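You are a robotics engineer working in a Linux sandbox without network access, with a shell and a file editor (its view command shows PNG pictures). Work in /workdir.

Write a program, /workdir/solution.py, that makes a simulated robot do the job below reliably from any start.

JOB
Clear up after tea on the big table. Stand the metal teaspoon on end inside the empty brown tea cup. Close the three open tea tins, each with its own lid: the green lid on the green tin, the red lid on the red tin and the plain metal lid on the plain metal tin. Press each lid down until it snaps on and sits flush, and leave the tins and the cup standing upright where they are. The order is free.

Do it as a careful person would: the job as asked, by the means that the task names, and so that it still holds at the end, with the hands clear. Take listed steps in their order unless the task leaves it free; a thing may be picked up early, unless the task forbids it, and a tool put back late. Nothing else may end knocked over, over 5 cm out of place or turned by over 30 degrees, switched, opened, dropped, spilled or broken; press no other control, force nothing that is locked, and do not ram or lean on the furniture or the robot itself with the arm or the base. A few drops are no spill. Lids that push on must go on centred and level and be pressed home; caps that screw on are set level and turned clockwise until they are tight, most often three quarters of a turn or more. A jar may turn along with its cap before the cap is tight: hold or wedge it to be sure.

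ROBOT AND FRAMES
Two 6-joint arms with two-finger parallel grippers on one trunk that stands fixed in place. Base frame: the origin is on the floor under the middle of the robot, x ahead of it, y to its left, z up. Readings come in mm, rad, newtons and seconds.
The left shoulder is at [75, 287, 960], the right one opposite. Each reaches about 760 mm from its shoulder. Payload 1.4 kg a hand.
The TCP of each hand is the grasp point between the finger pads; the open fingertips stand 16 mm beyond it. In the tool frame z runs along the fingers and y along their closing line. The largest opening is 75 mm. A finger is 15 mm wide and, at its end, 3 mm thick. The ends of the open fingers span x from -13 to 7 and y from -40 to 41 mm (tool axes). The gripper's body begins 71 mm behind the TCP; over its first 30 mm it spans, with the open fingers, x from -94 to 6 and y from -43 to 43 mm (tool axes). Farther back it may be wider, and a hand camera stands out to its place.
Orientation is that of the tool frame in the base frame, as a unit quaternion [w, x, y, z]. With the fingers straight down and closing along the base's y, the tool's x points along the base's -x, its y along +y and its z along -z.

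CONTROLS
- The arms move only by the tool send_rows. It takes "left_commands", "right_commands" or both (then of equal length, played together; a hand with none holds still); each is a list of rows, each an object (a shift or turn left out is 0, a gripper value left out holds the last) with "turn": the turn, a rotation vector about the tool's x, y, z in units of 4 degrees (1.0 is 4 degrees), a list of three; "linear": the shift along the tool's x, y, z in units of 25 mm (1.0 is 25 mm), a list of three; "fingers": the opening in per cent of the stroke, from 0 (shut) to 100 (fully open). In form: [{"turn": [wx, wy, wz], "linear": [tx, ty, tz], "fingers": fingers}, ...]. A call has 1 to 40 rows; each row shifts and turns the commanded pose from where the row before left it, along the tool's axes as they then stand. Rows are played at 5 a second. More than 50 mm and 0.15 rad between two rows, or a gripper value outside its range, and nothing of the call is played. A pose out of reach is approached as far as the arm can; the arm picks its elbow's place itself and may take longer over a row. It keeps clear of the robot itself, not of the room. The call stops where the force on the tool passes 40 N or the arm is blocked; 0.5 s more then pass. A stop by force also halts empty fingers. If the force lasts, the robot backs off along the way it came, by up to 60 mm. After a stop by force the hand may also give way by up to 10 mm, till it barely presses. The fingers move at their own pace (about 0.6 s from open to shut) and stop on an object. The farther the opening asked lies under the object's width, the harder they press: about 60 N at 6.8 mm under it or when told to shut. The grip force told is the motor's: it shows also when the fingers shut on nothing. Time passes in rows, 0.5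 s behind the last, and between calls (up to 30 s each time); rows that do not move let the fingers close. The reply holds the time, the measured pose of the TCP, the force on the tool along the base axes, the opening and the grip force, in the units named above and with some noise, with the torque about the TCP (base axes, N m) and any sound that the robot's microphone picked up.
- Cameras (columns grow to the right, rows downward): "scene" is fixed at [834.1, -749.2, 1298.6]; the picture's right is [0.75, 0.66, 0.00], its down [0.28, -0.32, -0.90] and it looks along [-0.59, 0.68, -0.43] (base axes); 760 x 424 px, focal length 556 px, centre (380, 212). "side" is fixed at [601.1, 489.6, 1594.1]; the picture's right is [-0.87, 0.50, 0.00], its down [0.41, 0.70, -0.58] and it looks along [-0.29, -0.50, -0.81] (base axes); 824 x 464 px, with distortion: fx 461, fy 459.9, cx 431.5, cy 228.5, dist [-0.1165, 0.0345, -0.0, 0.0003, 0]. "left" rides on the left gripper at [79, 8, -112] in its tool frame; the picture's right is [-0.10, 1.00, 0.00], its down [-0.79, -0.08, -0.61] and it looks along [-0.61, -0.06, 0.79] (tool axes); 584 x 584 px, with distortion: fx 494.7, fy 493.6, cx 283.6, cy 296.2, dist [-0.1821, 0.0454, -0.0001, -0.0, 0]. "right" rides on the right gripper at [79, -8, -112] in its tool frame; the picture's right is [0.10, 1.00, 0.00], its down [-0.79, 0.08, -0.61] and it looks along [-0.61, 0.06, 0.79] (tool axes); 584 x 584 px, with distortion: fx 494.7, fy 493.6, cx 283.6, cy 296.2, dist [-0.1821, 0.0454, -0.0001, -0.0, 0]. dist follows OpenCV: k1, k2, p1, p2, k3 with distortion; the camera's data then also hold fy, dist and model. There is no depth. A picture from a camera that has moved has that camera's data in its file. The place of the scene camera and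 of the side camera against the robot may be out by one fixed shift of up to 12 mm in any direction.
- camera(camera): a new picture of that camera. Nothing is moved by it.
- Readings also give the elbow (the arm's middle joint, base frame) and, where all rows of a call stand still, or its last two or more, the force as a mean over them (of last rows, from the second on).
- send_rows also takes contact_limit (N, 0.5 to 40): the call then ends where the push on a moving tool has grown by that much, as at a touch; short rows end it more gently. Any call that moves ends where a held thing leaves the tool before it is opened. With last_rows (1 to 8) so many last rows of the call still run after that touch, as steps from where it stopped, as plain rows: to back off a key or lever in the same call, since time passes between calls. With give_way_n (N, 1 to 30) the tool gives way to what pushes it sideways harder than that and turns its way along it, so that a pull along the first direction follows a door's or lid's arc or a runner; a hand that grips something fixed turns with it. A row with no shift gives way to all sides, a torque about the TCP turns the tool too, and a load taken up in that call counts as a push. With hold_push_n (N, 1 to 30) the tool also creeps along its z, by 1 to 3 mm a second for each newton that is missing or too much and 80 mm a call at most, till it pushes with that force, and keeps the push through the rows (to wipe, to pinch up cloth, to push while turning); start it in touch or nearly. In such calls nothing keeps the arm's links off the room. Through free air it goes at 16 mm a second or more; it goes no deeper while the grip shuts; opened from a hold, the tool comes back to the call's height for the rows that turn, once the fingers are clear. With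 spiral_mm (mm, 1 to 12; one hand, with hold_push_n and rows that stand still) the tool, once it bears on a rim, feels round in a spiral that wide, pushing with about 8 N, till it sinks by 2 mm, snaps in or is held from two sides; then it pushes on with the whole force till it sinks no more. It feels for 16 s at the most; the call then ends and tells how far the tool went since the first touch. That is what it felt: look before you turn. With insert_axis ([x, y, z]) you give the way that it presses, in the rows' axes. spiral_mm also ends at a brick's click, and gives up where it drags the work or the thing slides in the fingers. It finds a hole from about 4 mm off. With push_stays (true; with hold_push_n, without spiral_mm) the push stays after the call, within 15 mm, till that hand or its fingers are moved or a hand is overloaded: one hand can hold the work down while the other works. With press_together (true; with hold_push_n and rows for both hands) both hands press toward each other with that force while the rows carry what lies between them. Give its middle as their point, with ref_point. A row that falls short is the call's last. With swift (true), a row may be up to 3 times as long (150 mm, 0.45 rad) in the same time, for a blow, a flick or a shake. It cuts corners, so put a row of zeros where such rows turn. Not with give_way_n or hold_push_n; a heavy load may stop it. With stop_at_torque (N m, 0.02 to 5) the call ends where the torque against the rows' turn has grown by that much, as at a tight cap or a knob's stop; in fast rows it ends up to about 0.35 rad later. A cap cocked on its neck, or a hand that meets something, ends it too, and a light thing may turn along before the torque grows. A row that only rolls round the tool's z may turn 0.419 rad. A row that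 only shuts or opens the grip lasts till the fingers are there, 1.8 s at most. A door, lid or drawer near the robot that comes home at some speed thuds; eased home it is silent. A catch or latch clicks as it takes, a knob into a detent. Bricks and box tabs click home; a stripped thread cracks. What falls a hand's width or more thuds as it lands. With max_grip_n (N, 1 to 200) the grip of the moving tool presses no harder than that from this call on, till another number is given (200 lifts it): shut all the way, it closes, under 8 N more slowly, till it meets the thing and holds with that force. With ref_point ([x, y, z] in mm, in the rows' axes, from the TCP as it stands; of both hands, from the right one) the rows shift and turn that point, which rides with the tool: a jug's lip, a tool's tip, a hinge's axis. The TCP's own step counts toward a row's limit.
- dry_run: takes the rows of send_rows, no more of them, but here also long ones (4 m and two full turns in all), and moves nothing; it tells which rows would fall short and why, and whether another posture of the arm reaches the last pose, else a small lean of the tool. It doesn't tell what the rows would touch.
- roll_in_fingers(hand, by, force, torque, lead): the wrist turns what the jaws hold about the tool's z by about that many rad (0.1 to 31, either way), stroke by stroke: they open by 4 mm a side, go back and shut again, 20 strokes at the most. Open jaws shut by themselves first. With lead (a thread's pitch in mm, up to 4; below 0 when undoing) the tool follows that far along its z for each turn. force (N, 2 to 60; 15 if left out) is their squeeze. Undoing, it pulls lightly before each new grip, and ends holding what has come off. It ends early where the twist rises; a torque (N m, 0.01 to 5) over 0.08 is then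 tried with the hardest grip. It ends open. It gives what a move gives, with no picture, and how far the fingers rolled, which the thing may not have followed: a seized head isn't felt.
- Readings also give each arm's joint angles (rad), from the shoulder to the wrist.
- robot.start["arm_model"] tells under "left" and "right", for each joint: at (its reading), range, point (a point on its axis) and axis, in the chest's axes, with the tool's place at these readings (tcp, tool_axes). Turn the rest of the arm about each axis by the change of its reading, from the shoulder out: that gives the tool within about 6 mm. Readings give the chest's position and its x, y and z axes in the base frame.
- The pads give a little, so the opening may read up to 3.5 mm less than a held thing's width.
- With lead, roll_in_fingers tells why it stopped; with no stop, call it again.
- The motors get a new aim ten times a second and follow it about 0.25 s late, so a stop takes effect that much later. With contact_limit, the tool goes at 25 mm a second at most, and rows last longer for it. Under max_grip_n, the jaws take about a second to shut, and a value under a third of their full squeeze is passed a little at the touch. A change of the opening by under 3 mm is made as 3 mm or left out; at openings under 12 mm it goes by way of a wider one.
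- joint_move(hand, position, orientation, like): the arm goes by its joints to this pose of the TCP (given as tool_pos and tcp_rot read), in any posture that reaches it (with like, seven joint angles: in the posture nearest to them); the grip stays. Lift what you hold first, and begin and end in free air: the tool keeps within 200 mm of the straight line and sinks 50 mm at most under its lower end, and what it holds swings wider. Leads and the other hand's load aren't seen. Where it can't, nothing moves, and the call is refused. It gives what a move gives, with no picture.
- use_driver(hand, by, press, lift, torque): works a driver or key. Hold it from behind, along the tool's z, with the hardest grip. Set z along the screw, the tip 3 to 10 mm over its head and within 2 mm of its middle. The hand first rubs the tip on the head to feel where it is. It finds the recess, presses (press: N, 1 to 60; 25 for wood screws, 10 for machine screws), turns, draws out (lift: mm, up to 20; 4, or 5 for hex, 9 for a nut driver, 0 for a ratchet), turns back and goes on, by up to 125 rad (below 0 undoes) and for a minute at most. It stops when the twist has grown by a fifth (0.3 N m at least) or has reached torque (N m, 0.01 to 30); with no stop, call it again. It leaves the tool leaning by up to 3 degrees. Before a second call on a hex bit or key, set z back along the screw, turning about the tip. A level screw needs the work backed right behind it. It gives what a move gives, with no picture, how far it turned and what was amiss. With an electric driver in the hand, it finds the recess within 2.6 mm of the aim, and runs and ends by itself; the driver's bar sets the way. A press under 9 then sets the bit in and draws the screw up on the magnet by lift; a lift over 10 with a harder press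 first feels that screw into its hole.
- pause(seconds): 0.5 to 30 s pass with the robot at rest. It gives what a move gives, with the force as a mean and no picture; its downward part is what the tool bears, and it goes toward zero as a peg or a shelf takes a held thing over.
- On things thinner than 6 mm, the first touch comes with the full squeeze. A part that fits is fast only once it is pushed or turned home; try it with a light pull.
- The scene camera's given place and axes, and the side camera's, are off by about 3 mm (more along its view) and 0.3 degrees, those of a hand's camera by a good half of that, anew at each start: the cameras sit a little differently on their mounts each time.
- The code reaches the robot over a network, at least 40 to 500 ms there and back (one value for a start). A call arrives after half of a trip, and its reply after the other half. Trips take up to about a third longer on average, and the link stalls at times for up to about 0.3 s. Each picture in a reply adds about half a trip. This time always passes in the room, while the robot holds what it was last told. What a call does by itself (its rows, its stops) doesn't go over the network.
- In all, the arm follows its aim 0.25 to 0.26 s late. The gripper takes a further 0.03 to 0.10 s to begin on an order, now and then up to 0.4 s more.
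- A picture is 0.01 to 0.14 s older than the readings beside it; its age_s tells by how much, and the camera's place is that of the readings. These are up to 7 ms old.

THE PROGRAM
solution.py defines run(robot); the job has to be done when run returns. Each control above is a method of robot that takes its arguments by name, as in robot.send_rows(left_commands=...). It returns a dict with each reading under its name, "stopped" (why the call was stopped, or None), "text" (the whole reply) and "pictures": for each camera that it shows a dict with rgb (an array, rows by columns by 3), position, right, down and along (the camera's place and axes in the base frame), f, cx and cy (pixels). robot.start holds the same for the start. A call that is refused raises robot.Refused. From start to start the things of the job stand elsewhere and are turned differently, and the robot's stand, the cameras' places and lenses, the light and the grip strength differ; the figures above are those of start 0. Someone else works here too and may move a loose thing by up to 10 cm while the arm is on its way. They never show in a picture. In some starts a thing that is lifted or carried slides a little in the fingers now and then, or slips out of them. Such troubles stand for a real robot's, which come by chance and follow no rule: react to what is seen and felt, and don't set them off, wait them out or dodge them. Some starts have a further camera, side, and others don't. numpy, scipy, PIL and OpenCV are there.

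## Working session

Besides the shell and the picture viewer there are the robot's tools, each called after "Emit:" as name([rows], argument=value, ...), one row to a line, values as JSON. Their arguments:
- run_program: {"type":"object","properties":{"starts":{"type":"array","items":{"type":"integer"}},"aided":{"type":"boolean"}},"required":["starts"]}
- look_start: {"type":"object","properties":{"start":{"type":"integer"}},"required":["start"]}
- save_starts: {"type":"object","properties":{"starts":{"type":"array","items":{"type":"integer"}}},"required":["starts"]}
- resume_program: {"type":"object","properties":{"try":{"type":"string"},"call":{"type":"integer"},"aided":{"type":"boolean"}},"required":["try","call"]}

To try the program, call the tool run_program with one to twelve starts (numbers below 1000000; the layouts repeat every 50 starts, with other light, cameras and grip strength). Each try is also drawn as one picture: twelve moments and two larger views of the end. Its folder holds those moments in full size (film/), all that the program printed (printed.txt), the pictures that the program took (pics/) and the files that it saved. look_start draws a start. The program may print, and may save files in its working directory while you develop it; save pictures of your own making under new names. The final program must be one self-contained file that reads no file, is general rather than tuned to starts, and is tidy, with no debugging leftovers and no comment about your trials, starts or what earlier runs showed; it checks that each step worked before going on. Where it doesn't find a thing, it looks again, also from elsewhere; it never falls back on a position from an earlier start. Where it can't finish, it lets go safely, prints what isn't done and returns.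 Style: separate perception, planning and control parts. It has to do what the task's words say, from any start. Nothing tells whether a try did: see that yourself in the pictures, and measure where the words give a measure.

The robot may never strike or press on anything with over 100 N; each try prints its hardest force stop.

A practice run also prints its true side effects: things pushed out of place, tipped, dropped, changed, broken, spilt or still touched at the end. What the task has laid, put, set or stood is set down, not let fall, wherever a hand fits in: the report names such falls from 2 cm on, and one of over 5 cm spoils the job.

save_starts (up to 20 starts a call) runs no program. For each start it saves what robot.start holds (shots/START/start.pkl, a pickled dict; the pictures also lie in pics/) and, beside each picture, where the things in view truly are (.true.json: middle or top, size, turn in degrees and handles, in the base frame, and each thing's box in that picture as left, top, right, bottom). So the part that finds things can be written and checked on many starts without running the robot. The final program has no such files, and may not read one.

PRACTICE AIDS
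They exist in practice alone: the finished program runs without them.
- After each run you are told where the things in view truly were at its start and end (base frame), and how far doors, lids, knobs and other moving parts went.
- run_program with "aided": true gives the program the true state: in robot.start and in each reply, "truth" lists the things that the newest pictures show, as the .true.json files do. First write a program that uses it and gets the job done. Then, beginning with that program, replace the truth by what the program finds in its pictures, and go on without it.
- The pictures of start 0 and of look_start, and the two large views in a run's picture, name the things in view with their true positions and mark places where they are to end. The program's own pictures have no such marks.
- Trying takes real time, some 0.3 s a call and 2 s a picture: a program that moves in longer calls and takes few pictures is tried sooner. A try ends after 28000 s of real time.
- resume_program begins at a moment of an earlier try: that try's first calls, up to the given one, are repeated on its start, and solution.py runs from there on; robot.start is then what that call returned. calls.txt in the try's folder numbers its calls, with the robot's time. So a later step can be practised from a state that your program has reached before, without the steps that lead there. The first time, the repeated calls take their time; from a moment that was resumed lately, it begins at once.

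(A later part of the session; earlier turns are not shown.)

```bash
cd /workdir && cat dev/src/00_head.py dev/src/10_arm.py dev/src/20_view.py
```

```text
"""Clear up after tea: close three tins with their lids, stand the teaspoon in the brown cup.

Parts: geometry, the arm's model, perception, planning, control, and the job itself.
Lengths are in mm, angles in rad, positions in the base frame unless said otherwise.
"""
from contextlib import suppress
from dataclasses import dataclass
from itertools import combinations, product
from typing import NamedTuple

import cv2
import numpy as np
from scipy.ndimage import maximum_filter
from scipy.optimize import least_squares
from scipy.spatial.transform import Rotation

# ============================================================ geometry

UP = np.array([0.0, 0.0, 1.0])
DEG = np.pi / 180


def length(v):
    return np.linalg.norm(v, axis=-1)


def unit(v):
    return v / np.maximum(np.linalg.norm(v, axis=-1, keepdims=True), 1e-12)


def rot_x(a):
    c, s = np.cos(a), np.sin(a)
    return np.array([[1, 0, 0], [0, c, -s], [0, s, c]])


def rot_y(a):
    c, s = np.cos(a), np.sin(a)
    return np.array([[c, 0, s], [0, 1, 0], [-s, 0, c]])


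def rot_z(a):
    c, s = np.cos(a), np.sin(a)
    return np.array([[c, -s, 0], [s, c, 0], [0, 0, 1]])


def turn_by(vector):
    return Rotation.from_rotvec(vector).as_matrix()


def turn_of(matrix):
    return Rotation.from_matrix(matrix).as_rotvec()


def angle_between(a, b):
    return np.arctan2(length(np.cross(a, b)), a @ b)


def turn_between(a, b):
    """The shortest turn that takes direction a to direction b."""
    return turn_by(unit(np.cross(a, b)) * angle_between(a, b))


def heading(yaw):
    return np.array([np.cos(yaw), np.sin(yaw), 0.0])


def yaw_of(v):
    return np.arctan2(v[1], v[0])


def across(v, axis):
    """The part of v that lies square to a unit axis."""
    return v - (v @ axis)[..., None] * axis


def square_to(axis):
    """Two unit vectors square to an axis and to each other; for an upright one, y and -x."""
    first = unit(np.cross(axis, [1.0, 0.0, 0.0] if abs(axis[0]) < 0.8 else UP))
    return first, np.cross(axis, first)


def circle(axis, count):
    """Unit vectors evenly spread round an axis."""
    first, second = square_to(axis)
    angles = np.linspace(0, 2 * np.pi, count, endpoint=False)
    return np.outer(np.cos(angles), first) + np.outer(np.sin(angles), second)


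def hand_axes(yaw, pitch):
    """Tool axes with a level closing line; the fingers lean by pitch from straight down toward yaw."""
    return rot_z(yaw) @ rot_y(np.pi - pitch)


class Pose(NamedTuple):
    pos: np.ndarray
    axes: np.ndarray

    def apply(self, points):
        return self.pos + points @ self.axes.T

    def shifted(self, by):
        return Pose(self.pos + by, self.axes)

    def then(self, inner):
        """Where a pose lies that is given in this one's frame."""
        return Pose(self.apply(inner.pos), self.axes @ inner.axes)

    def inverse(self):
        return Pose(-self.pos @ self.axes, self.axes.T)


# ============================================================ the arm's model

class Kinematics:
    """Closed-form model of one arm as its motors read it, measured out of robot.start['arm_model']."""

    def __init__(self, model, chest):
        used = [0, 1, 3, 4, 5, 6]
        points = np.array(model["point"])[used] + chest
        axes = np.array(model["axis"])[used]
        tcp, tool = np.array(model["tcp"]) + chest, np.array(model["tool_axes"]).T
        wrist = points[4] + axes[4] * ((points[3] - points[4]) @ axes[4])
        self.foot = np.array([points[0, 0], points[0, 1], points[1, 2]])
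        self.crank = length(points[1, :2] - points[0, :2])
        self.upper = length(points[2] - points[1])
        self.fore = length(points[3] - points[2])
        self.neck = length(wrist - points[3])
        self.wrist_to_tcp = tool.T @ (tcp - wrist)
        self.home = self.inverse(Pose(tcp, tool))
        sign = np.sign(np.sum(self.frames(self.home)[1] * axes, axis=1))
        spans = np.array(model["range"])[used] - np.array(model["at"])[used, None]
        self.limits = np.sort(self.home[:, None] + sign[:, None] * spans, axis=1)

    def frames(self, q):
        """The pose of the TCP, the joints' axes, and points on them."""
        turn = rot_z(q[0])
        side = turn[:, 1]
        pitch = np.cumsum(q[1:4])
        link = [turn @ [np.sin(a), 0.0, np.cos(a)] for a in pitch]
        shoulder = self.foot + self.crank * turn[:, 0]
        elbow = shoulder + self.upper * link[0]
        knuckle = elbow + self.fore * link[1]
        wrist = knuckle + self.neck * link[2]
        hand = turn @ rot_y(pitch[2])
        tool = hand @ rot_x(q[4]) @ rot_z(q[5])
        axes = np.array([UP, side, side, side, hand[:, 0], tool[:, 2]])
        points = np.array([self.foot, shoulder, elbow, knuckle, wrist, wrist])
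        return Pose(wrist + tool @ self.wrist_to_tcp, tool), axes, points

    def pose(self, q):
        return self.frames(q)[0]

    def inverse(self, pose):
        """Joint angles for a pose; the elbow is straight where the pose is too far."""
        wrist = pose.apply(-self.wrist_to_tcp) - self.foot
        yaw = yaw_of(wrist)
        local = rot_z(-yaw) @ pose.axes
        pitch = np.arctan2(local[0, 2], local[2, 2]) % (2 * np.pi)
        swing = -np.arcsin(np.clip(local[1, 2], -1, 1))
        roll = yaw_of((rot_x(-swing) @ rot_y(-pitch) @ local)[:, 0])
        out = length(wrist[:2]) - self.crank - self.neck * np.sin(pitch)
        high = wrist[2] - self.neck * np.cos(pitch)
        cosine = (out ** 2 + high ** 2 - self.upper ** 2 - self.fore ** 2) / (2 * self.upper * self.fore)
        bend = np.arccos(np.clip(cosine, -1, 1))
        lift = np.arctan2(out, high) - np.arctan2(self.fore * np.sin(bend), self.upper + self.fore * np.cos(bend))
        return np.array([yaw, lift, bend, pitch - lift - bend, swing, roll])

    def room(self, q):
        """How far the joints are from the nearest limit, or from a straight elbow."""
        return min(np.min(q - self.limits[:, 0]), np.min(self.limits[:, 1] - q), q[2] - 0.25)

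    def allowed(self, q):
        """The nearest joint angles that keep within the limits, with the elbow bent."""
        short = max(0.2 - q[2], 0.0)
        return np.clip(q + short * np.array([0, -0.5, 1, -0.5, 0, 0]), self.limits[:, 0] + 0.01, self.limits[:, 1] - 0.01)

    def levers(self, q):
        """How the TCP moves with each joint, one row a joint."""
        pose, axes, points = self.frames(q)
        return np.cross(axes, pose.pos - points)


def read_pose(reply, side):
    w, x, y, z = reply[f"{side}_tcp_rot"]
    return Pose(np.array(reply[f"{side}_tool_pos"], float), Rotation.from_quat([x, y, z, w]).as_matrix())


def camera_pose(picture):
    u, _, vt = np.linalg.svd(np.array([picture["right"], picture["down"], picture["along"]], float).T)
    return Pose(np.array(picture["position"], float), u @ vt)


class ArmModel:
    """Where a hand truly is for given joint readings. The errors are learnt from the hand's pictures."""

    JOINT_DOUBT = np.array([0.5, 0.5, 0.5, 3.0, 3.0, 3.0]) * DEG
    PLACE_DOUBT = 5.0

    def __init__(self, start, side):
        self.side = side
        self.kinematics = Kinematics(start["arm_model"][side], np.array(start["chest position"]))
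        self.mount = read_pose(start, side).inverse().then(camera_pose(start["pictures"][side]))
        self.mount_error = np.zeros(3)
        self.errors = np.zeros(9)

    def pose(self, joints):
        return self.kinematics.pose(joints + self.errors[:6]).shifted(self.errors[6:])

    def joints(self, pose):
        return self.kinematics.inverse(pose.shifted(-self.errors[6:])) - self.errors[:6]

    def between(self, start, goal, part):
        """The pose that part of the way along: the TCP goes straight, the hand turns as the joints do."""
        first, last = self.joints(start), self.joints(goal)
        return Pose(start.pos + part * (goal.pos - start.pos), self.pose(first + part * (last - first)).axes)

    def joints_in(self, picture):
        """The joint readings at which the hand took a picture."""
        return self.kinematics.inverse(camera_pose(picture).then(self.mount.inverse()))

    def room(self, pose):
        """How freely a pose is reached, in rad of the joints; below zero, it is not."""
        joints = self.joints(pose)
        return min(self.kinematics.room(joints), self.kinematics.room(joints + self.errors[:6]),
                   0.03 + self.gap_to_trunk(self.kinematics.pose(joints)) / 100)

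    def gap_to_trunk(self, pose):
        """How much nearer the robot lets a hand come to the trunk's beam and to its own arm's foot."""
        tcp, camera, wrist = pose.apply(np.array([np.zeros(3), self.mount.pos, -self.kinematics.wrist_to_tcp])) \
            - self.kinematics.foot
        return min(max(camera[0] - 135, camera[2] + 75), max(tcp[0] - 175, tcp[2] + 60),
                   length(camera[:2]) - 100, max(length(wrist[:2]) - 195, wrist[2] - 60))

    def bearing(self, place):
        """The yaw of a place as seen from the arm's foot."""
        return yaw_of(place - self.kinematics.foot)

    def strain(self):
        """The errors as multiples of what is to be expected of them."""
        home = self.kinematics.home
        shift = self.pose(home).pos - self.kinematics.pose(home).pos
        return np.r_[self.errors[:6] / self.JOINT_DOUBT, shift / self.PLACE_DOUBT]


# ============================================================ perception: pictures

TABLE = 740.0
OPEN = 75.0

# Corners of a finger, of its carrier and of the gripper's body in the tool frame; the first two count y from the pad.
FINGER_HULL = np.array([[7, 0, 16], [-7, 0, 16], [7, 3.5, 16], [7, 9, -12], [-20, 0, -12], [7, 26, -56],
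                        [7, 26, -75], [7, 0, -75], [-60, 0, -75], [-60, 26, -75]], float)
CARRIER_HULL = np.array(list(product((-92, 7), (0, 26), (-58, -70))), float)
BODY_HULL = np.array(list(product((-95, 8), (-44, 44), (-68, -100))), float)


def gripper_hulls(opening):
    fingers = product((FINGER_HULL, CARRIER_HULL), (-1, 1))
    return [BODY_HULL] + [(hull + [0, opening / 2, 0]) * [1, side, 1] for hull, side in fingers]


class Picture:
    """One picture, with its camera's lens and place."""

    def __init__(self, picture):
        self.eye, self.axes = camera_pose(picture)
        self.focal = np.array([picture["f"], picture.get("fy", picture["f"])], float)
        self.middle = np.array([picture["cx"], picture["cy"]], float) - 0.5
        self.dist = np.array(picture.get("dist", np.zeros(5)), float)
        rgb = np.asarray(picture["rgb"])[..., :3].astype(np.float32) / 255
        self.lab = cv2.cvtColor(cv2.GaussianBlur(rgb, (0, 0), 0.7), cv2.COLOR_RGB2Lab)
        self.free = np.zeros(rgb.shape[:2], np.uint8)
        self.free[2:-2, 2:-2] = 1

    def cover(self, points, margin=5):
        """Mark what lies behind a convex body as hidden."""
        hull = cv2.convexHull(np.clip(self.project(points), -3000, 3000).astype(np.int32))
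        cv2.fillConvexPoly(self.free, hull, 0)
        cv2.polylines(self.free, [hull], True, 0, 2 * margin)

    def project(self, points):
        local = (points - self.eye) @ self.axes
        xy = local[..., :2] / np.maximum(local[..., 2:], 1.0)
        r2 = np.minimum(np.sum(xy ** 2, axis=-1, keepdims=True), 1.5)
        k1, k2, _, _, k3 = self.dist
        return xy * (1 + r2 * (k1 + r2 * (k2 + r2 * k3))) * self.focal + self.middle

    def colours(self, pixels):
        return resample(self.lab, pixels, cv2.INTER_LINEAR)

    def sees(self, pixels):
        return resample(self.free, pixels, cv2.INTER_NEAREST) > 0


class View(Picture):
    """A picture of a hand's camera, with the camera placed where the hand truly is."""

    def __init__(self, picture, model, opening):
        super().__init__(picture)
        self.model, self.joints = model, model.joints_in(picture)
        self.place()
        for hull in gripper_hulls(opening):
            self.cover(self.hand.apply(hull))

    def place(self):
        """Put the camera where the arm's model now says it was."""
        self.hand = self.model.pose(self.joints)
        self.eye, self.axes = self.hand.then(self.model.mount.shifted(self.model.mount_error))


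def resample(image, pixels, how):
    flat = pixels.reshape(-1, pixels.shape[-2], 2).astype(np.float32)
    values = cv2.remap(image, flat, None, how, borderMode=cv2.BORDER_REPLICATE)
    return values.reshape(pixels.shape[:-1] + image.shape[2:])


def centre_camera(model, views):
    """Correct the camera's place along the closing line, by where the dark open fingers show."""
    z = np.linspace(-10, 12, 12)
    inner = np.stack([np.interp(z, (-12, 16), (-20, -7)), np.interp(z, (-12, 12), (-1.1, 0.4)), z], axis=1)
    outer = np.stack([7 + 0 * z, np.interp(z, (-12, 12), (7.4, 3.2)), z], axis=1)
    shifts = np.multiply.outer(np.arange(-4, 4, 0.1), [0, 1, 0])
    contrast = np.zeros(len(shifts))
    for view, side, (edge, outward) in product(views, (-1, 1), ((inner, -1), (outer, 1))):
        for off in (-0.7, 0.7):
            line = (edge + [0, OPEN / 2 + off * outward, 0]) * [1, side, 1]
            light = view.colours(view.project(view.hand.apply(line + shifts[:, None])))[..., 0]
            contrast += np.sign(off) * light.mean(axis=1)
    model.mount_error -= shifts[np.argmax(cv2.blur(contrast[:, None], (1, 9)))]
    for view in views:
        view.place()
```

```bash
cd /workdir && cat dev/src/22_fit.py dev/src/24_find.py
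```

```text
# ============================================================ perception: shapes and their fit

@dataclass(frozen=True)
class Round:
    """A round thing, placed by the middle of its top. Its circles are (radius, depth below the top).

    Rims show all the way round from above, bands on the near side only; a wall joins two circles.
    Its colour is read on the circles of its skin.
    """
    height: float
    radius: float
    rims: tuple
    bands: tuple
    walls: tuple
    skin: tuple
    least_score: float = 0.68

    def outline(self, axes, toward):
        """The edges shown to an eye that lies at toward from it: points and their tangents."""
        axis = axes[:, 2]
        front = unit(across(toward, axis))
        side = np.cross(axis, front)
        above, away = toward @ axis, max(toward @ front, 1e-6)
        points, tangents = [], []
        for number, (radius, depth) in enumerate(self.rims + self.bands):
            if number < len(self.rims) and above + depth > 0.06 * away:
                angles = np.linspace(-np.pi, np.pi, 60, endpoint=False)
            else:
                angles = np.linspace(-0.88, 0.88, 24) * np.arccos(min(radius / away, 1.0))
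            out = np.outer(np.cos(angles), front) + np.outer(np.sin(angles), side)
            points.append(radius * out - depth * axis)
            tangents.append(np.cross(axis, out))
        for (r0, d0), (r1, d1) in self.walls:
            cosine = (r0 - (r1 - r0) / (d1 - d0) * (above + d0)) / away
            for sign in (-1, 1) if abs(cosine) < 1 else ():
                out = cosine * front + sign * np.sqrt(1 - cosine ** 2) * side
                line = np.linspace(r0 * out - d0 * axis, r1 * out - d1 * axis, max(4, int((d1 - d0) / 3.5)))
                points.append(line)
                tangents.append(np.tile(unit(line[1] - line[0]), (len(line), 1)))
        return np.vstack(points), np.vstack(tangents)

    def hull(self):
        ring = self.radius * circle(UP, 24)
        return np.vstack([ring, ring - self.height * UP])


def closed(tin, lid):
    """The shape of a tin with its lid pressed home."""
    def lowered(circles):
        return tuple((radius, depth + LID_RISE) for radius, depth in circles)

    return Round(tin.height + LID_RISE, lid.radius, lid.rims, lid.bands + lowered(tin.bands[2:]),
                 lid.walls + (lowered(tin.walls[-1]),), lowered(tin.skin))


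class Teaspoon:
    """The spoon as it lies, placed by the point of the table under its middle; x runs toward the bowl."""

    END, NECK, BOWL, TIP = -70.0, 20.0, 47.5, 70.0
    BOWL_HEIGHT = 11.5

    def spine(self, x):
        """Points on the middle line of the handle."""
        return np.stack([x, 0 * x, np.interp(x, (self.END, self.NECK), (2.0, 13.0))], axis=-1)

    def lines(self, up_to=NECK):
        """The two sides of the handle, its end, and the bowl's rim."""
        x = np.linspace(self.END + 4, up_to, 24)
        half = np.outer(np.interp(x, (self.END, self.END + 22, self.NECK), (4.3, 4.3, 2.0)), [0, 1, 0])
        end = np.array([[self.END + 1, -1.5, 2.0], [self.END + 1, 1.5, 2.0]])
        angles = np.linspace(-2.7, 2.7, 30)
        bowl = np.stack([self.BOWL + (self.TIP - self.BOWL) * np.cos(angles),
                         14 * np.sin(angles) * (1 - 0.12 * np.cos(angles)), self.BOWL_HEIGHT + 0 * angles], axis=1)
        return [self.spine(x) + half, self.spine(x) - half, end, bowl]

    def outline(self, axes, toward):
        lines = [line @ axes.T for line in self.lines()]
        return np.vstack(lines), np.vstack([unit(np.gradient(line, axis=0)) for line in lines])

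    def hull(self):
        return self.outline(np.eye(3), UP)[0][::3]

    def surround(self):
        """Points on the table about a centimetre outside the outline."""
        x = np.linspace(self.END, self.TIP, 15)
        half = np.interp(x, (self.END, self.NECK, self.BOWL, self.TIP), (13, 13, 24, 18))
        ends = list(product((self.END - 10, self.TIP + 12), (-5, 0, 5), [4]))
        return np.vstack([np.column_stack([x, side * half, 4 + 0 * x]) for side in (-1, 1)] + [ends])


class Handle(Teaspoon):
    """The part of the spoon that sticks out of a cup."""

    def lines(self, up_to=Teaspoon.END + 55):
        return super().lines(up_to)[:3]


CADDY_LID = Round(28.0, 37.4, rims=((36.75, 0.2),), bands=((37.4, 27.0),), walls=(((37.4, 3.0), (37.4, 26.0)),),
                  skin=((10, 0), (20, 0), (30, 0), (37, 8), (37, 18)), least_score=0.75)
METAL_LID = Round(28.0, 36.5, rims=((35.5, 0.2),), bands=((36.5, 27.2),), walls=(((36.5, 3.0), (36.5, 26.0)),),
                  skin=((10, 0), (20, 0), (30, 0)))
CADDY = Round(109.0, 36.0, rims=((33.6, 0.2),), bands=((33.6, 23.2), (35.9, 24.1), (35.9, 26.1)),
              walls=(((33.6, 3.0), (33.6, 20.0)), ((35.9, 31.0), (35.9, 102.0))),
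              skin=((36, 31), (36, 40), (36, 50), (36, 60), (36, 68)))
METAL_TIN = Round(131.0, 36.0, rims=((32.6, 0.2),), bands=((32.7, 23.7), (35.8, 31.3), (35.8, 124.0)),
                  walls=(((32.7, 3.0), (32.7, 20.0)), ((35.8, 38.0), (35.8, 118.0))),
                  skin=((36, 40), (36, 55), (36, 70), (36, 85)))
CUP = Round(78.0, 34.0, rims=((33.8, 0.0), (29.6, 0.0)), bands=((33.5, 4.2), (33.5, 8.2)),
            walls=(((33.5, 12.0), (31.4, 52.0)),), skin=((10, 0), (20, 0), (32, 20), (31, 35)))
SPOON, HANDLE = Teaspoon(), Handle()
LID_RISE = 4.0


@dataclass
class Fix:
    """A fitted pose: how well the edges match, what part of them is in view, and the covariance."""
    pos: np.ndarray
    axes: np.ndarray
    score: float
    seen: float
    spread: np.ndarray

    @property
    def axis(self):
        return self.axes[:, 2]


def standing(pos, axis=UP):
    return Pose(pos, np.column_stack(square_to(axis) + (axis,)))


def edges_near(view, points, tangents, reach):
    """For each point: its pixel and normal, and the places and strengths of the edges along the normal."""
    pixels = view.project(points)
    along = unit(view.project(points + 0.3 * tangents) - pixels)
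    normals = along[:, ::-1] * [1, -1]
    steps = np.arange(-reach - 2, reach + 3)
    grid = (pixels[:, None, None] + np.linspace(-3, 3, 5)[:, None, None] * along[:, None, None]
            + steps[:, None] * normals[:, None, None])
    profile = view.colours(grid).mean(axis=1)
    slope = length(profile[:, 2:] - profile[:, :-2]) / 2
    free = view.sees(grid[:, 2])[:, 2:-2]
    before, here, after = slope[:, :-2], slope[:, 1:-1], slope[:, 2:]
    peak = (here > before) & (here >= after) & free
    places = steps[2:-2] + peak * 0.5 * (before - after) / np.minimum(before - 2 * here + after, -1e-6)
    return pixels, normals, places, peak * here ** 2 / (here ** 2 + 1.5 ** 2), free[:, reach]


def fit(view, shape, guess, slack, lean, spin=0.1 * DEG, reaches=(14, 8, 5, 3)):
    """Move a shape, by about slack, lean and spin at most, until its outline lies on the picture's edges."""
    prior = np.diag(np.r_[np.broadcast_to(slack, 3), lean, lean, spin] ** -2.0)
    change = np.zeros(6)
    for reach in reaches:
        pos = guess.pos + change[:3]
        points, tangents = shape.outline(guess.axes @ turn_by(change[3:]), view.eye - pos)
        pixels, normals, places, strengths, free = edges_near(view, pos + points, tangents, reach)
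        moves = list(np.eye(3)) + [np.cross(hinge, points) for hinge in guess.axes.T]
        slopes = np.stack([np.sum((view.project(pos + points + 0.01 * move) - pixels) * normals, axis=1) / 0.01
                           for move in moves], axis=1)
        step = np.zeros(6)
        for blur in np.geomspace(reach / 2, max(reach / 5, 0.7), 6):
            weights = strengths * np.exp(-0.5 * ((places - (slopes @ step)[:, None]) / blur) ** 2)
            weights /= (weights.sum(axis=1, keepdims=True) + 0.15) * 4 * max(blur, 1.0) ** 2
            normal = slopes.T @ (slopes * weights.sum(axis=1)[:, None]) + prior
            step = np.linalg.solve(normal, slopes.T @ (weights * places).sum(axis=1) - prior @ change)
        change += step
    hits = (strengths * np.exp(-0.5 * ((places - (slopes @ step)[:, None]) / 1.2) ** 2)).max(axis=1)
    return Fix(guess.pos + change[:3], guess.axes @ turn_by(change[3:]), hits[free].sum() / (free.sum() + 3),
               free.mean(), np.linalg.inv(normal))


# ============================================================ perception: finding things

SEARCHED = (200.0, 720.0), (-560.0, 560.0)
MAP_STEP = 2.0
MAP_X, MAP_Y = np.mgrid[-24:25, -24:25] * MAP_STEP


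def from_above(view, height):
    """The picture laid flat on a level plane: its points, their colours, and which of them are in view."""
    xs, ys = (np.arange(low, high, MAP_STEP) for low, high in SEARCHED)
    grid = np.stack(np.meshgrid(xs, ys, [height], indexing="ij"), axis=-1)[:, :, 0]
    pixels = view.project(grid)
    return grid, view.colours(pixels), view.sees(pixels)


def ring_kernel(radius, width):
    ring = np.exp(-0.5 * ((np.hypot(MAP_X, MAP_Y) - radius) / width) ** 2)
    return ring / ring.sum()


def peaks(response, least, count):
    """Where the highest peaks of a map lie, as indices."""
    found = zip(*np.nonzero((response == maximum_filter(response, 15)) & (response > least)))
    return sorted(found, key=lambda index: -response[index])[:count]


def hue_of(lab):
    return np.degrees(np.arctan2(lab[..., 2], lab[..., 1]))


def ring_places(view, shape):
    """Places where a ring of the size of a shape's top shows at the height of that top."""
    grid, lab, free = from_above(view, TABLE + shape.height)
    gx, gy = (cv2.Sobel(lab, cv2.CV_32F, *order) / 8 for order in ((0, 1), (1, 0)))
    weight = cv2.erode(free.astype(np.float32), None) / (np.sum(gx ** 2 + gy ** 2, axis=-1) + 1.5 ** 2)
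    lines = np.sum(gx ** 2 - gy ** 2, axis=-1) * weight, np.sum(2 * gx * gy, axis=-1) * weight
    twice = 2 * np.arctan2(MAP_Y, MAP_X)
    rings = [ring_kernel(scale * shape.rims[0][0], 1.5) for scale in (0.92, 1.0, 1.08)]
    response = np.max([cv2.filter2D(lines[0], -1, ring * np.cos(twice))
                       + cv2.filter2D(lines[1], -1, ring * np.sin(twice)) for ring in rings], axis=0)
    return [grid[peak] for peak in peaks(response, 0.25, 7)]


def skin_colours(view, shape, fix):
    """Lightness, chroma and hue (in degrees) of the parts of a fitted thing that tell its colour."""
    out = circle(fix.axis, 36)
    facing = out @ unit(across(view.eye - fix.pos, fix.axis)) > 0.4
    points = np.vstack([radius * out[facing | (depth == 0)] - depth * fix.axis for radius, depth in shape.skin])
    pixels = view.project(fix.pos + points)
    lab = view.colours(pixels)[view.sees(pixels)]
    return lab[:, 0], length(lab[:, 1:]), hue_of(lab)


def looks_like(name, view, shape, fix):
    """Whether a fitted thing has the colours of the thing of that name."""
    light, chroma, hue = skin_colours(view, shape, fix)
    if len(light) < 12:
        return False
    green = np.mean((hue > 104) & (chroma > 14))
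    red = np.mean((hue > 0) & (hue < 50) & (chroma > 28))
    most = 0.5 if name.endswith("lid") else 0.06
    if name.startswith("green"):
        return green > max(most, 3 * red)
    if name.startswith("red"):
        return red > max(most, 3 * green)
    if name == "cup":
        return np.median(light) < 32 and 25 < np.median(hue) < 80
    return np.median(light) > 20 and max(green, red) < 1.2 * most


def find_round_things(view, shapes):
    """Names and fixes of the named shapes that stand in a picture taken from well above them."""
    found = []
    for shape in dict.fromkeys(shapes.values()):
        for place in ring_places(view, shape):
            fix = fit(view, shape, standing(place), 25.0, 4 * DEG)
            if fix.score > shape.least_score and fix.seen > 0.45 and abs(fix.pos[2] - place[2]) < 35:
                found += [(name, fix) for name in shapes if shapes[name] is shape and looks_like(name, view, shape, fix)]
    return found


def best_fit(view, shape, guesses, *freedom):
    return max((fit(view, shape, guess, *freedom) for guess in guesses), key=lambda fix: fix.score)


def find_spoons(view):
    """What may be the spoon lying on the table, as (evidence, fix): a grey blob and line with wood all round."""
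    grid, lab, free = from_above(view, TABLE + SPOON.BOWL_HEIGHT)
    if free.sum() < 100:
        return []
    wood = max(np.percentile(lab[..., 2][free], 70), 8.0)
    wood_hue = np.median(hue_of(lab[free & (lab[..., 2] >= min(0.8 * wood, lab[..., 2][free].max()))]))

    def greyness(colours):
        return np.clip(1 - colours[..., 2] / wood, 0, 1)

    def handle_contrast(places, turns):
        spine = SPOON.spine(np.linspace(SPOON.END + 5, SPOON.NECK - 5, 16))
        lanes = spine + np.array([[0, 0, 0], [0, -10, 0], [0, 10, 0]])[:, None]
        pixels = view.project(places[:, None] + np.einsum("tij,lpj->ltpi", turns, lanes))
        middle, left, right = greyness(view.colours(pixels))
        return np.mean(np.clip(middle - np.maximum(left, right), -0.1, 0.3) * view.sees(pixels[0]), axis=1)

    def wood_round(fix):
        pixels = view.project(fix.pos + SPOON.surround() @ fix.axes.T)
        colours = view.colours(pixels)[view.sees(pixels)]
        return np.sum((colours[:, 2] > 0.45 * wood) & (np.abs(hue_of(colours) - wood_hue) < 12)) / max(len(colours), 1)

    grey = np.where(free, greyness(lab), 0.3).astype(np.float32)
    blobs = cv2.filter2D(grey, -1, ring_kernel(0, 7.0) - ring_kernel(29, 3.0))
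    turns = np.array([rot_z(yaw) for yaw in np.arange(0, 360, 1.5) * DEG])
    found = []
    for peak in peaks(blobs, 0.22, 16):
        places = grid[peak] - turns @ [SPOON.BOWL, 0, SPOON.BOWL_HEIGHT]
        best = np.argmax(handle_contrast(places, turns))
        guesses = [Pose(places[best] + turns[best] @ [x, 0, 0], turns[best]) for x in (-7, 0, 7)]
        fix = best_fit(view, SPOON, guesses, (8.0, 8.0, 1.0), 0.5 * DEG, 4 * DEG, (8, 5, 3, 3))
        if fix.seen > 0.75:
            contrast = blobs[peak] + handle_contrast(fix.pos[None], fix.axes[None])[0]
            found.append((fix.score + wood_round(fix) + 0.6 * contrast, fix))
    return found


def find_close_by(view, name, shape, top):
    """The fix of a standing thing that a close picture shows within some millimetres of top, or None."""
    guesses = [standing(top + [x, y, 0]) for x, y in product((-12, -4, 4, 12), repeat=2)]
    fix = best_fit(view, shape, guesses, (8.0, 8.0, 4.0), 1.5 * DEG)
    return fix if fix.score > 0.5 and fix.seen > 0.3 and looks_like(name, view, shape, fix) else None


def find_spoon_close_by(view, spoon):
    """The fix of the spoon if a close picture shows it lying within some millimetres of that pose, or None."""
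    guesses = [Pose(spoon.pos + spoon.axes @ [x, y, 0], spoon.axes) for x, y in product((-5, 5), (-8, -4, 0, 4, 8))]
    fix = best_fit(view, SPOON, guesses, (5.0, 5.0, 1.0), 0.5 * DEG, 2 * DEG)
    note('  spoon close', fix.pos - spoon.pos, fix.score, fix.seen)  #D
    return fix if fix.score > 0.33 else None


def handle_shows(view, spoons):
    """Whether the spoon's handle is seen in about one of these poses."""
    note('  handle', best_fit(view, HANDLE, spoons, 3.0, 3 * DEG, 3 * DEG, (8, 5, 3, 3)).score)  #D
    return best_fit(view, HANDLE, spoons, 3.0, 3 * DEG, 3 * DEG, (8, 5, 3, 3)).score > 0.52


def cup_has_gone(before, after, rim):
    """Whether the light table shows in a fixed camera's later picture where the dark cup stood."""
    inside = np.vstack([radius * circle(UP, 12) - depth * UP for radius, depth in product((12, 24), (0, 15, 30, 45))])
    pixels = before.project(rim + inside)
    change = after.colours(pixels) - before.colours(pixels)
    note('  cup change', np.mean((change[:, 0] > 12) & (change[:, 2] > 8) & before.sees(pixels)))  #D
    return np.mean((change[:, 0] > 12) & (change[:, 2] > 8) & before.sees(pixels)) > 0.08


def find_in_hand(view, shape, held):
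    """The pose in the tool frame of a held lid, which may have slid or turned from held, or None."""
    guesses = [view.hand.then(Pose(held.pos + [x, 0, z], rot_y(turn * DEG) @ held.axes))
               for x, z, turn in product((-6, 0, 6), (-6, 0, 6), (-12, 0, 12))]
    fix = best_fit(view, shape, guesses, 5.0, 6 * DEG)
    return view.hand.inverse().then(fix) if fix.score > 0.5 else None
```

```bash
cd /workdir && cat dev/src/26_scene.py dev/src/30_plan.py
```

```text
# ============================================================ perception: the scene

class Sighting:
    """A standing thing as one picture shows it, kept in the camera's own frame."""

    def __init__(self, name, view, shape, fix):
        self.name, self.view, self.shape, self.seen = name, view, shape, fix.seen
        self.top, self.axis = (fix.pos - view.eye) @ view.axes, fix.axis @ view.axes
        range_doubt = np.r_[0.008 * (fix.pos - view.eye), 0.0, 0.0]
        spread = fix.spread[:5, :5] + np.outer(range_doubt, range_doubt) + np.diag([0.8] * 3 + [0.4 * DEG] * 2) ** 2
        self.whiten = np.linalg.inv(np.linalg.cholesky(spread[2:, 2:]))
        self.gain = spread[:2, 2:] @ np.linalg.inv(spread[2:, 2:])

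    def measure(self):
        """Its top if it stands upright on the table, and by how many sigmas the picture says otherwise."""
        top, axis = self.view.eye + self.view.axes @ self.top, self.view.axes @ self.axis
        amiss = np.array([top[2] - TABLE - self.shape.height, axis[0], axis[1]])
        return np.append(top[:2] - self.gain @ amiss, TABLE + self.shape.height), self.whiten @ amiss


def softened(amiss, tolerance):
    """Rows of residuals, shrunk so that a row far beyond the tolerance hardly counts (Cauchy's loss)."""
    ratio = np.maximum(np.sum(amiss ** 2, axis=1, keepdims=True) / tolerance ** 2, 1e-9)
    return (amiss * np.sqrt(np.log1p(ratio) / ratio)).ravel()


def calibrate(models, sightings):
    """Find the arms' errors with which things stand upright on the table and stay put between pictures."""
    sure = [s for s in sightings if s.seen > 0.55]
    views = {s.view for s in sure}
    pairs = []
    for late, sighting in enumerate(sure):
        pairs += [(early, late) for early in range(late) if sure[early].name == sighting.name][-2:]

    def residuals(errors, tolerance):
        for model, own in zip(models, errors.reshape(len(models), -1)):
            model.errors = own
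        for view in views:
            view.place()
        tops, amiss = np.reshape([s.measure() for s in sure], (-1, 2, 3)).transpose(1, 0, 2)
        moved = np.reshape([tops[a] - tops[b] for a, b in pairs], (-1, 3))[:, :2] / 2.0
        return np.concatenate([model.strain() for model in models] + [softened(amiss, tolerance), softened(moved, tolerance)])

    errors = np.concatenate([model.errors for model in models])
    scale = np.tile([DEG] * 6 + [3.0] * 3, len(models))
    for tolerance in (8.0, 2.0):
        errors = least_squares(residuals, errors, x_scale=scale, ftol=1e-4, args=(tolerance,)).x
    residuals(errors, 2.0)
    for sighting in sightings:
        sighting.view.place()


class Scene:
    """What is known of the table: where the top of each round thing, and the spoon, were last seen."""

    SPOON_EVIDENCE = 1.92

    def __init__(self, models):
        self.models = models
        self.shapes = {"green lid": CADDY_LID, "red lid": CADDY_LID, "metal lid": METAL_LID,
                       "green tin": CADDY, "red tin": CADDY, "metal tin": METAL_TIN, "cup": CUP}
        self.sightings = []
        self.places = {}
        self.spoon = None

    def take_in(self, views):
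        """Learn from pictures taken from above; gives the names of the things found in them."""
        fresh = [Sighting(name, view, self.shapes[name], fix)
                 for view in views for name, fix in find_round_things(view, self.shapes)]
        found = self.add(fresh)
        for view in views:
            view.place()
        spoons = [(evidence - self.doubt(fix.pos), fix) for view in views for evidence, fix in find_spoons(view)]
        evidence, spoon = max(spoons, key=lambda entry: entry[0], default=(0.0, None))
        if evidence > self.SPOON_EVIDENCE:
            self.spoon = spoon
            found.add("spoon")
        return found

    def doubt(self, place):
        """What speaks against the spoon lying there: other things stand far back, and it is not moved far."""
        far_back = place[0] > self.back() + 80
        far_off = self.spoon is not None and length(place - self.spoon.pos) > 130
        return 0.15 * far_back + 0.15 * far_off

    def add(self, fresh):
        self.sightings += fresh
        calibrate(self.models, self.sightings)
        found = set()
        for sighting in fresh:
            top, amiss = sighting.measure()
            if length(amiss) < 5:
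                self.places[sighting.name] = top
                found.add(sighting.name)
        return found

    def confirm(self, view, name):
        """The exact fix of a thing in a close picture, or None if it is not where it was."""
        shape = self.shapes[name]
        fix = find_close_by(view, name, shape, self.places[name])
        if fix is None:
            return None
        sighting = Sighting(name, view, shape, fix)
        self.add([sighting])
        view.place()
        return fit(view, shape, standing(sighting.measure()[0]), (3.0, 3.0, 1.5), 0.5 * DEG, reaches=(8, 5, 3))

    def place_of(self, name):
        if name == "spoon":
            return self.spoon.pos if self.spoon else None
        return self.places.get(name)

    def forget(self, name):
        if name == "spoon":
            self.spoon = None
        self.places.pop(name, None)

    def put_together(self, lid, tin):
        self.shapes[tin] = closed(self.shapes[tin], self.shapes.pop(lid))
        self.places[tin] = self.places[tin] + LID_RISE * UP
        self.forget(lid)

    def back(self):
        """How far out the table is taken to hold nothing but the things of the job."""
        return np.median([top[0] for name, top in self.places.items() if not name.endswith("lid")] or SEARCHED[0])

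    def spoon_spots(self):
        """Other poses for the spoon, nearest first, in which it lies where things have been seen standing."""
        feet = np.vstack([s.measure()[0] + 30 * circle(UP, 8) for s in self.sightings if length(s.measure()[1]) < 3])
        table = cv2.convexHull(feet[:, :2].astype(np.float32))
        shifts = sorted(product(range(-120, 121, 30), range(-200, 201, 50), [0]), key=lambda shift: np.hypot(*shift[:2]))
        for shift, yaw in product(shifts, np.arange(0, 360, 30) * DEG):
            spoon = Pose(self.spoon.pos + shift, rot_z(yaw))
            ends = spoon.apply(np.outer([SPOON.END, SPOON.BOWL], [1, 0, 0]))
            if all(cv2.pointPolygonTest(table, (x, y), False) > 0 for x, y, _ in ends):
                yield spoon

    def posts(self, *but):
        """The things as upright cylinders: rows of x, y, radius and the top's height."""
        rows = [(*top[:2], self.shapes[name].radius, top[2]) for name, top in self.places.items() if name not in but]
        if self.spoon and "spoon" not in but:
            rows += [(*(self.spoon.pos + x * self.spoon.axes[:, 0])[:2], radius, TABLE + 14)
                     for x, radius in ((-60, 10), (-40, 10), (-20, 10), (0, 10), (20, 10), (40, 15), (55, 15))]
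        return np.array(rows).reshape(-1, 4)


# ============================================================ planning

CLEAR_HEIGHT = TABLE + 165.0
NO_LOAD = np.zeros((0, 3))
GRIP_DEPTH = 5.0
HANDLE_OPENING, BOWL_OPENING = 28.0, 50.0
CUP_DEPTH = 69.0
CUP_ENTRY = CUP_DEPTH + 15.0
GOOD, FAIR, POOR = 16.0, 8.0, -12.0
CAMERA_HULL = np.array(list(product((-24, 24), (-24, 24), (2, -28))), float)
WRIST_HULL = np.array(list(product((-80, 0), (-36, 36), (-100, -200))), float)


def wire(hulls):
    """Points on all the lines between the corners of each of some convex bodies."""
    lines = [np.linspace(a, b, 2 + int(length(b - a) / 20)) for hull in hulls for a, b in combinations(hull, 2)]
    return np.unique(np.vstack(lines).round(), axis=0)


class LidPlan(NamedTuple):
    merit: float
    side: str
    yaw: float
    pitch: float


class SpoonGrip(NamedTuple):
    """A grip on the spoon at along, facing its bowl (1) or its handle's end (-1).

    The hand leans along the spoon by pitch and, in tight places, to the side by roll.
    """
    facing: int
    pitch: float
    along: float
    roll: float = 0.0

    @property
    def opening(self):
        return HANDLE_OPENING if self.along < SPOON.NECK else BOWL_OPENING

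    @property
    def awkwardness(self):
        """The middle of the handle is the surest place to hold."""
        return np.interp(self.along, (-56, -42, -28, -10, 8, SPOON.BOWL), (7, 2, 0, 0, 2, 6)) + 12 * abs(self.roll)

    @property
    def suits_cup(self):
        return self.facing > 0 and not self.roll and SPOON.TIP - self.along > CUP_DEPTH + 25

    def held(self):
        """The spoon's pose in the tool frame, if the fingertips were on the table as they shut."""
        axes = rot_x(self.roll) @ hand_axes(0.0 if self.facing > 0 else np.pi, self.pitch)
        tips = np.array(list(product((-7, 7), (-self.opening / 2, self.opening / 2), [16]))) @ axes.T
        pos = np.array([self.along - 11 * axes[0, 2], -11 * axes[1, 2], 0.5 - tips[:, 2].min()])
        return Pose(pos, axes).inverse()

    def load(self):
        return self.held().apply(SPOON.hull())

    def hand_for(self, spoon):
        return Pose(spoon.pos, spoon.axes).then(self.held().inverse())


class SpoonPlan(NamedTuple):
    """With lay_at, the spoon is only laid down there, to be taken anew."""
    merit: float
    side: str
    grip: SpoonGrip
    lay_at: Pose


def gap_to(posts, points):
    """The least distance from points to upright cylinders; below zero inside."""
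    out = length(points[:, None, :2] - posts[:, :2]) - posts[:, 2]
    over = points[:, None, 2] - posts[:, 3]
    return np.min(np.where((out > 0) & (over > 0), np.hypot(out, over), np.maximum(out, over)), initial=np.inf)


def lid_way(top, yaw, pitch):
    """Hand poses at a lid with its top there: to look at it, just behind it, and round it."""
    grasp = Pose(top - GRIP_DEPTH * UP, hand_axes(yaw, pitch))
    behind = grasp.shifted(-35 * heading(yaw))
    return behind.shifted(48 * UP), behind, grasp


def lid_in_hand(pitch):
    return lid_way(np.zeros(3), 0.0, pitch)[2].inverse().then(standing(np.zeros(3)))


def spoon_in_cup(rim, yaw, lean):
    """The spoon with its bowl on the cup's bottom and its handle leaning away from yaw, just off the rim."""
    axes = rot_z(yaw) @ rot_y(np.pi / 2 - lean)
    tip = rim - CUP_DEPTH * UP + max(CUP_DEPTH * np.tan(lean) - 19, 0.0) * heading(yaw)
    return Pose(tip - axes @ [SPOON.TIP, 0, SPOON.BOWL_HEIGHT], axes)


class Planner:
    """Chooses poses that one arm reaches and in which its hand keeps clear of the things on the table."""

    def __init__(self, model, scene):
        self.model, self.scene = model, scene
        self.failed_grips = []
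        camera = model.mount.apply(CAMERA_HULL)
        stalk = np.vstack([camera[camera[:, 2] < model.mount.pos[2]], [[0, -20, -110], [0, 20, -110]]])
        self.hands = {opening: wire([WRIST_HULL, camera, stalk] + gripper_hulls(opening))
                      for opening in (OPEN, HANDLE_OPENING, BOWL_OPENING)}

    def hover(self, pose, load=NO_LOAD):
        """A pose above the given one, drawn in if need be, with hand and load over everything on the table."""
        lowest = pose.apply(np.vstack([self.hands[OPEN], load]))[:, 2].min()
        above = pose.shifted(max(CLEAR_HEIGHT - lowest, 0.0) * UP)
        inward = -heading(self.model.bearing(pose.pos))
        choices = (above.shifted(back * inward) for back in range(0, 150, 20))
        return next((choice for choice in choices if self.model.room(choice) > 0.03), above)

    def viewpoint(self, point, yaw, height=345.0):
        """A reachable pose with the camera that high over the table and the point in its clear field, or None."""
        for pitch in np.arange(10, 45, 8) * DEG:
            axes = hand_axes(yaw, pitch)
            sight = axes @ rot_y(-20 * DEG) @ UP
            eye = point + sight * (TABLE + height - point[2]) / sight[2]
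            pose = Pose(eye - axes @ self.model.mount.pos, axes)
            if self.model.room(pose) > 0.1:
                return pose
        return None

    def merit(self, way, target, opening=OPEN, load=NO_LOAD):
        """How good it is to come down from above and go through the poses of way; -inf if out of reach.

        It counts the gap to other things and to the table, the joints' room, and how far the hand
        juts out behind the target, where things stand that are not known.
        """
        room = min(self.model.room(pose) for pose in way)
        if room < 0.03:
            return -np.inf
        above = self.hover(way[0], load)
        if self.model.room(above) < 0.03:
            return -np.inf
        way = [Pose(pos, above.axes) for pos in np.linspace(above.pos, way[0].pos, 4)[1:-1]] + list(way)
        hand = self.hands[opening]
        points = np.vstack([pose.apply(np.vstack([hand, load])) for pose in way])
        bulk = np.vstack([pose.apply(hand[hand[:, 2] < -35]) for pose in way])
        gap = min(gap_to(self.scene.posts(target), points), gap_to(self.scene.posts(), bulk), bulk[:, 2].min() - TABLE)
        return min(gap, 10 + 0.5 * (gap - 10), 18) + 30 * min(room, 0.2) - 0.3 * self.jut(points, target) - 6

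    def jut(self, points, target):
        limit = max(self.scene.place_of(target)[0] + 45, self.scene.back())
        return np.max(points[points[:, 2] < TABLE + 200, 0], initial=limit) - limit

    def approach(self, name, pitch, load=NO_LOAD):
        """The best (merit, yaw) for taking the lid of that name, or for setting the load on that tin."""
        top = self.scene.places[name] + (LID_RISE * UP if len(load) else 0.0)
        bearing = self.model.bearing(top)
        far = 0.02 * (length(top - self.model.kinematics.foot) - 450)
        options = []
        for turn in np.arange(-100, 101, 10) * DEG:
            way = lid_way(top, bearing + turn, pitch)
            merit = self.merit(way[::2] if len(load) else way, name, load=load)
            options.append((merit - 7 * abs(turn) - far, bearing + turn))
        return max(options)

    def plan_lid(self, lid, tin):
        plans = []
        for pitch in np.array([30, 35, 25, 40, 20]) * DEG:
            taking, yaw = self.approach(lid, pitch)
            setting, _ = self.approach(tin, pitch, lid_in_hand(pitch).apply(self.scene.shapes[lid].hull()))
            merit = 0.75 * min(taking, setting) + 0.25 * max(taking, setting) - 0.25 * abs(pitch / DEG - 30)
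            plans.append(LidPlan(merit, self.model.side, yaw, pitch))
            if merit > GOOD:
                break
        return max(plans)

    def plan_press(self, tin):
        merit, yaw = self.approach(tin, 30 * DEG)
        return LidPlan(merit, self.model.side, yaw, 30 * DEG)

    def at_spoon(self, grip, spoon):
        """The merit of taking the spoon, or laying it down, in that pose with that grip."""
        merit = self.merit([grip.hand_for(spoon)], "spoon", grip.opening, grip.load())
        return merit - grip.awkwardness - 2 * self.failed_grips.count(grip)

    def low_way(self, grip, start, goals):
        """The lowest clear way that takes the spoon straight across to one of the goals; empty if there is none."""
        body, posts = np.vstack([self.hands[grip.opening], grip.load()]), self.scene.posts("spoon")
        for rise, goal in product((0, 35, 70), goals):
            way = [start.shifted(rise * UP), goal.shifted(rise * UP)]
            poses = [self.model.between(*way, part) for part in np.linspace(0.05, 1, 14)]
            points = np.vstack([pose.apply(body) for pose in poses])
            if min(map(self.model.room, poses)) > 0.03 and self.jut(points, "spoon") < 20 \
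                    and min(gap_to(posts, points), points[:, 2].min() - TABLE) > 14:
                return way
        return []

    def swing(self, grip, start, in_cup):
        """A low way that turns the wrist as the cup needs it and, given room, brings the spoon farther onto the table."""
        yaw = yaw_of(in_cup.axes[:, 0]) + self.model.bearing(start.pos) - self.model.bearing(in_cup.pos)
        spoons = [Pose(self.scene.spoon.pos + [x, y, 25 + SPOON.TIP * np.sin(tilt)], rot_z(yaw) @ rot_y(tilt))
                  for x, tilt, y in product((60, 30, 0, -30), np.array([70, 35, 0]) * DEG, (0, -40, 40))]
        return self.low_way(grip, start, [grip.hand_for(spoon) for spoon in spoons])

    def into_cup(self, grip):
        """The best (merit, yaw, lean) for standing the spoon in the cup from that grip."""
        rim, options = self.scene.places["cup"], []
        if self.viewpoint(rim, self.model.bearing(rim)) is None:
            return -np.inf, 0.0, 0.0
        for yaw, lean in product(np.arange(0, 360, 15) * DEG, np.array([12, 20, 26]) * DEG):
            hand = grip.hand_for(spoon_in_cup(rim, yaw, lean))
            merit = self.merit([hand.shifted(CUP_ENTRY * UP), hand], "cup", grip.opening, grip.load())
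            options.append((merit - 0.15 * abs(lean / DEG - 20) - 2 * abs(self.model.joints(hand)[5]), yaw, lean))
        return max(options)


def plan_spoon(planners, scene):
    """How to take the spoon so that it can be stood in the cup, or else to lay it down more handily."""
    choices = [*product((1, -1), np.arange(-16, 33, 8) * DEG, (-28.0, -42.0, -56.0, -10.0, 8.0, SPOON.BOWL)),
               *product((1, -1), np.arange(-16, 33, 16) * DEG, (-10.0, 8.0, SPOON.BOWL), (-24 * DEG, 24 * DEG))]
    grips = [(planner, SpoonGrip(*choice)) for planner in planners for choice in choices]
    for_cup = [(planner.into_cup(grip)[0], planner, grip) for planner, grip in grips if grip.suits_cup]
    for_cup = sorted((entry for entry in for_cup if entry[0] > 0), key=lambda entry: -entry[0])

    def direct(spoon):
        best = SpoonPlan(-np.inf, "", None, None)
        for merit, planner, grip in for_cup:
            if merit > best.merit:
                best = max(best, SpoonPlan(min(merit, planner.at_spoon(grip, spoon)), planner.model.side, grip, None),
                           key=lambda plan: plan.merit)
        return best

    best = direct(scene.spoon)
    takes = sorted(((planner.at_spoon(grip, scene.spoon), planner, grip) for planner, grip in grips),
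                   key=lambda entry: -entry[0])[:8]
    for spoon in scene.spoon_spots():
        if best.merit > FAIR:
            break
        later = direct(spoon).merit
        for merit, planner, grip in takes:
            if min(merit, later) - 3 > best.merit:
                merit = min(merit, later, planner.at_spoon(grip, spoon)) - 3
                best = max(best, SpoonPlan(merit, planner.model.side, grip, spoon), key=lambda plan: plan.merit)
    return best
```

```bash
cd /workdir && cat dev/src/40_control.py dev/rec.py
```

```text
# ============================================================ control

class Setback(Exception):
    """A step did not work out; the job may try it again."""


class Arm:
    """Brings one hand to true poses, although its joints are soft and stick."""

    LAG = np.array([3.0, 9.0, 9.0, 5.0, 5.0, 5.0]) * 1e-3
    CLOSE_ENOUGH = np.array([1.0, 1.5, 1.5, 3.0, 3.0, 4.0]) * 1e-3
    STIFFNESS = np.array([80.0, 80.0, 80.0, 60.0, 10.0, 10.0]) * 1e3
    REST = {"linear": [0.0, 0.0, 0.0]}

    def __init__(self, robot, side):
        self.robot, self.side = robot, side
        self.model = ArmModel(robot.start, side)
        self.snaps = 0
        self.read(robot.start)
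        self.aim = self.joints

    @property
    def pose(self):
        return self.model.pose(self.joints)

    def read(self, reply):
        self.reply = reply
        self.joints = self.model.kinematics.inverse(read_pose(reply, self.side))
        self.opening = reply[f"{self.side}_grip_width"]
        self.snaps += "snap" in str(reply.get("heard", ""))

    def anchor(self):
        """In free air, command the pose that the hand has, so that the commanded pose is known exactly."""
        position, orientation, like = (self.reply[f"{self.side}_{key}"] for key in ("tool_pos", "tcp_rot", "joint angles"))
        self.aim = self.joints
        try:
            self.read(self.robot.joint_move(hand=self.side, position=position, orientation=orientation, like=like))
        except self.robot.Refused as refusal:
            print(f"{self.side} arm: {refusal}")

    def send(self, rows):
        try:
            self.read(self.robot.send_rows(**{f"{self.side}_commands": rows}))
        except self.robot.Refused as refusal:
            raise Setback(str(refusal)) from refusal
        if self.reply["stopped"] or "out of reach" in self.reply["text"]:
            self.aim = self.joints
            raise Setback(self.reply["stopped"] or "a pose was out of reach")

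    def steps(self, start, end, turn_rate):
        """The way between two sets of joint angles, as rows of allowed size with the angles they lead to."""
        step = self.model.kinematics.pose(start).inverse().then(self.model.kinematics.pose(end))
        turn = turn_of(step.axes)
        if length(step.pos) < 48 and length(turn) < turn_rate:
            return [({"linear": (step.pos / 25).tolist(), "turn": (turn / (4 * DEG)).tolist()}, end)]
        middle = (start + end) / 2
        return self.steps(start, middle, turn_rate) + self.steps(middle, end, turn_rate)

    def follow(self, aims, turn_rate=0.145):
        """Lead the commanded pose through these joint angles, kept within the joints' limits."""
        aims = [self.model.kinematics.allowed(aim) for aim in aims]
        steps = [step for start, end in zip([self.aim] + aims, aims) for step in self.steps(start, end, turn_rate)]
        for first in range(0, len(steps), 39):
            rows, reached = zip(*steps[first:first + 39])
            self.send([*rows, self.REST])
            self.aim = reached[-1]

    def move(self, *goals, step=30.0):
        """Take the TCP along straight lines, easing in and out, each joint led by its friction's lag."""
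        start, joints, aims = self.pose, self.joints, []
        lead = np.clip(self.aim - joints, -self.LAG, self.LAG)
        for goal in goals:
            swing = np.abs(self.model.joints(goal) - joints).max()
            count = int(max(length(goal.pos - start.pos) / step, swing / 0.09)) + 2
            for part in (1 - np.cos(np.linspace(0, np.pi, count + 1)[1:])) / 2:
                before, joints = joints, self.model.joints(self.model.between(start, goal, part))
                lead = np.where(np.abs(joints - before) > 3e-4, np.sign(joints - before) * self.LAG, lead)
                aims.append(joints + lead)
            start = goal
        self.follow(aims)

    def settle(self, goal, within=1.0, tries=5):
        """Work off what friction leaves of a move, till the TCP is that near to the goal."""
        target = self.model.joints(goal)
        for _ in range(tries):
            if length((goal.pos - self.pose.pos) * [1, 1, 0.6]) < within:
                break
            miss, pull = target - self.joints, self.aim - self.joints
            way = np.sign(miss)
            lead = way * np.clip(way * pull, 0.7 * self.LAG, 3 * self.LAG)
            self.follow([np.where(np.abs(miss) > self.CLOSE_ENOUGH, target + lead, self.aim)])
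        note('  settle', self.pose.pos - goal.pos, np.degrees(turn_of(self.pose.axes @ goal.axes.T)), _)  #D

    def nudge(self, shift):
        """Shift the commanded pose, whatever the hand is touching."""
        self.follow([self.model.joints(self.model.pose(self.aim).shifted(shift))])

    def bear(self, pose, force):
        """Hold a pose at the hand's present height and push down, by stretching each joint's spring."""
        joints = self.model.joints(pose.shifted((self.pose.pos - pose.pos)[2] * UP))
        stretch = self.model.kinematics.levers(joints) @ (-force * UP) / self.STIFFNESS
        self.follow([joints + stretch], turn_rate=0.03)

    def set_fingers(self, opening):
        self.send([{"fingers": 100 * opening / OPEN}, self.REST])

    def look(self):
        view = View(self.robot.camera(camera=self.side)["pictures"][self.side], self.model, self.opening)
        self.joints = view.joints
        return view

    def look_from_afar(self):
        return Picture(self.robot.camera(camera="scene")["pictures"]["scene"])



import pickle as _pk, traceback as _tb
np.set_printoptions(precision=1, suppress=True, linewidth=200, legacy='1.25')
def note(*a):
    s=' '.join(f'{x:.2f}' if isinstance(x,float) else str(x) for x in a)
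    REC.notes.append(f'[{len(REC.log)-1}] '+s); REC.log.append(('note',{}, {},s)) if False else None
class _Rec:
    def __init__(s, robot):
        s._r = robot; s.start = robot.start; s.Refused = robot.Refused; s.log = [('start', {}, robot.start, '')]; s.tag=''; s.notes=[]
    def __getattr__(s, name):
        fn = getattr(s._r, name)
        def call(**k):
            r = fn(**k)
            c = dict(r)
            if c.get('pictures'):
                c['pictures'] = {n: {**p, 'rgb': cv2.imencode('.png', p['rgb'])[1]} for n, p in c['pictures'].items()}
            s.log.append((name, k, c, s.tag))
            if r.get('stopped') or r.get('heard'): note('!!', r.get('stopped'), r.get('heard'))
            return r
        return call
_run = run
_print = print
def print(*a): note('PRINT',*a); _print(*a)
def run(robot):
    global REC
    REC = r = _Rec(robot)
    try: _run(r)
    except Exception:
        note(_tb.format_exc()); raise
    finally:
        _pk.dump(r.log, open('log.pkl', 'wb')); open('notes.txt','w').write('\n'.join(r.notes)+'\n')
```

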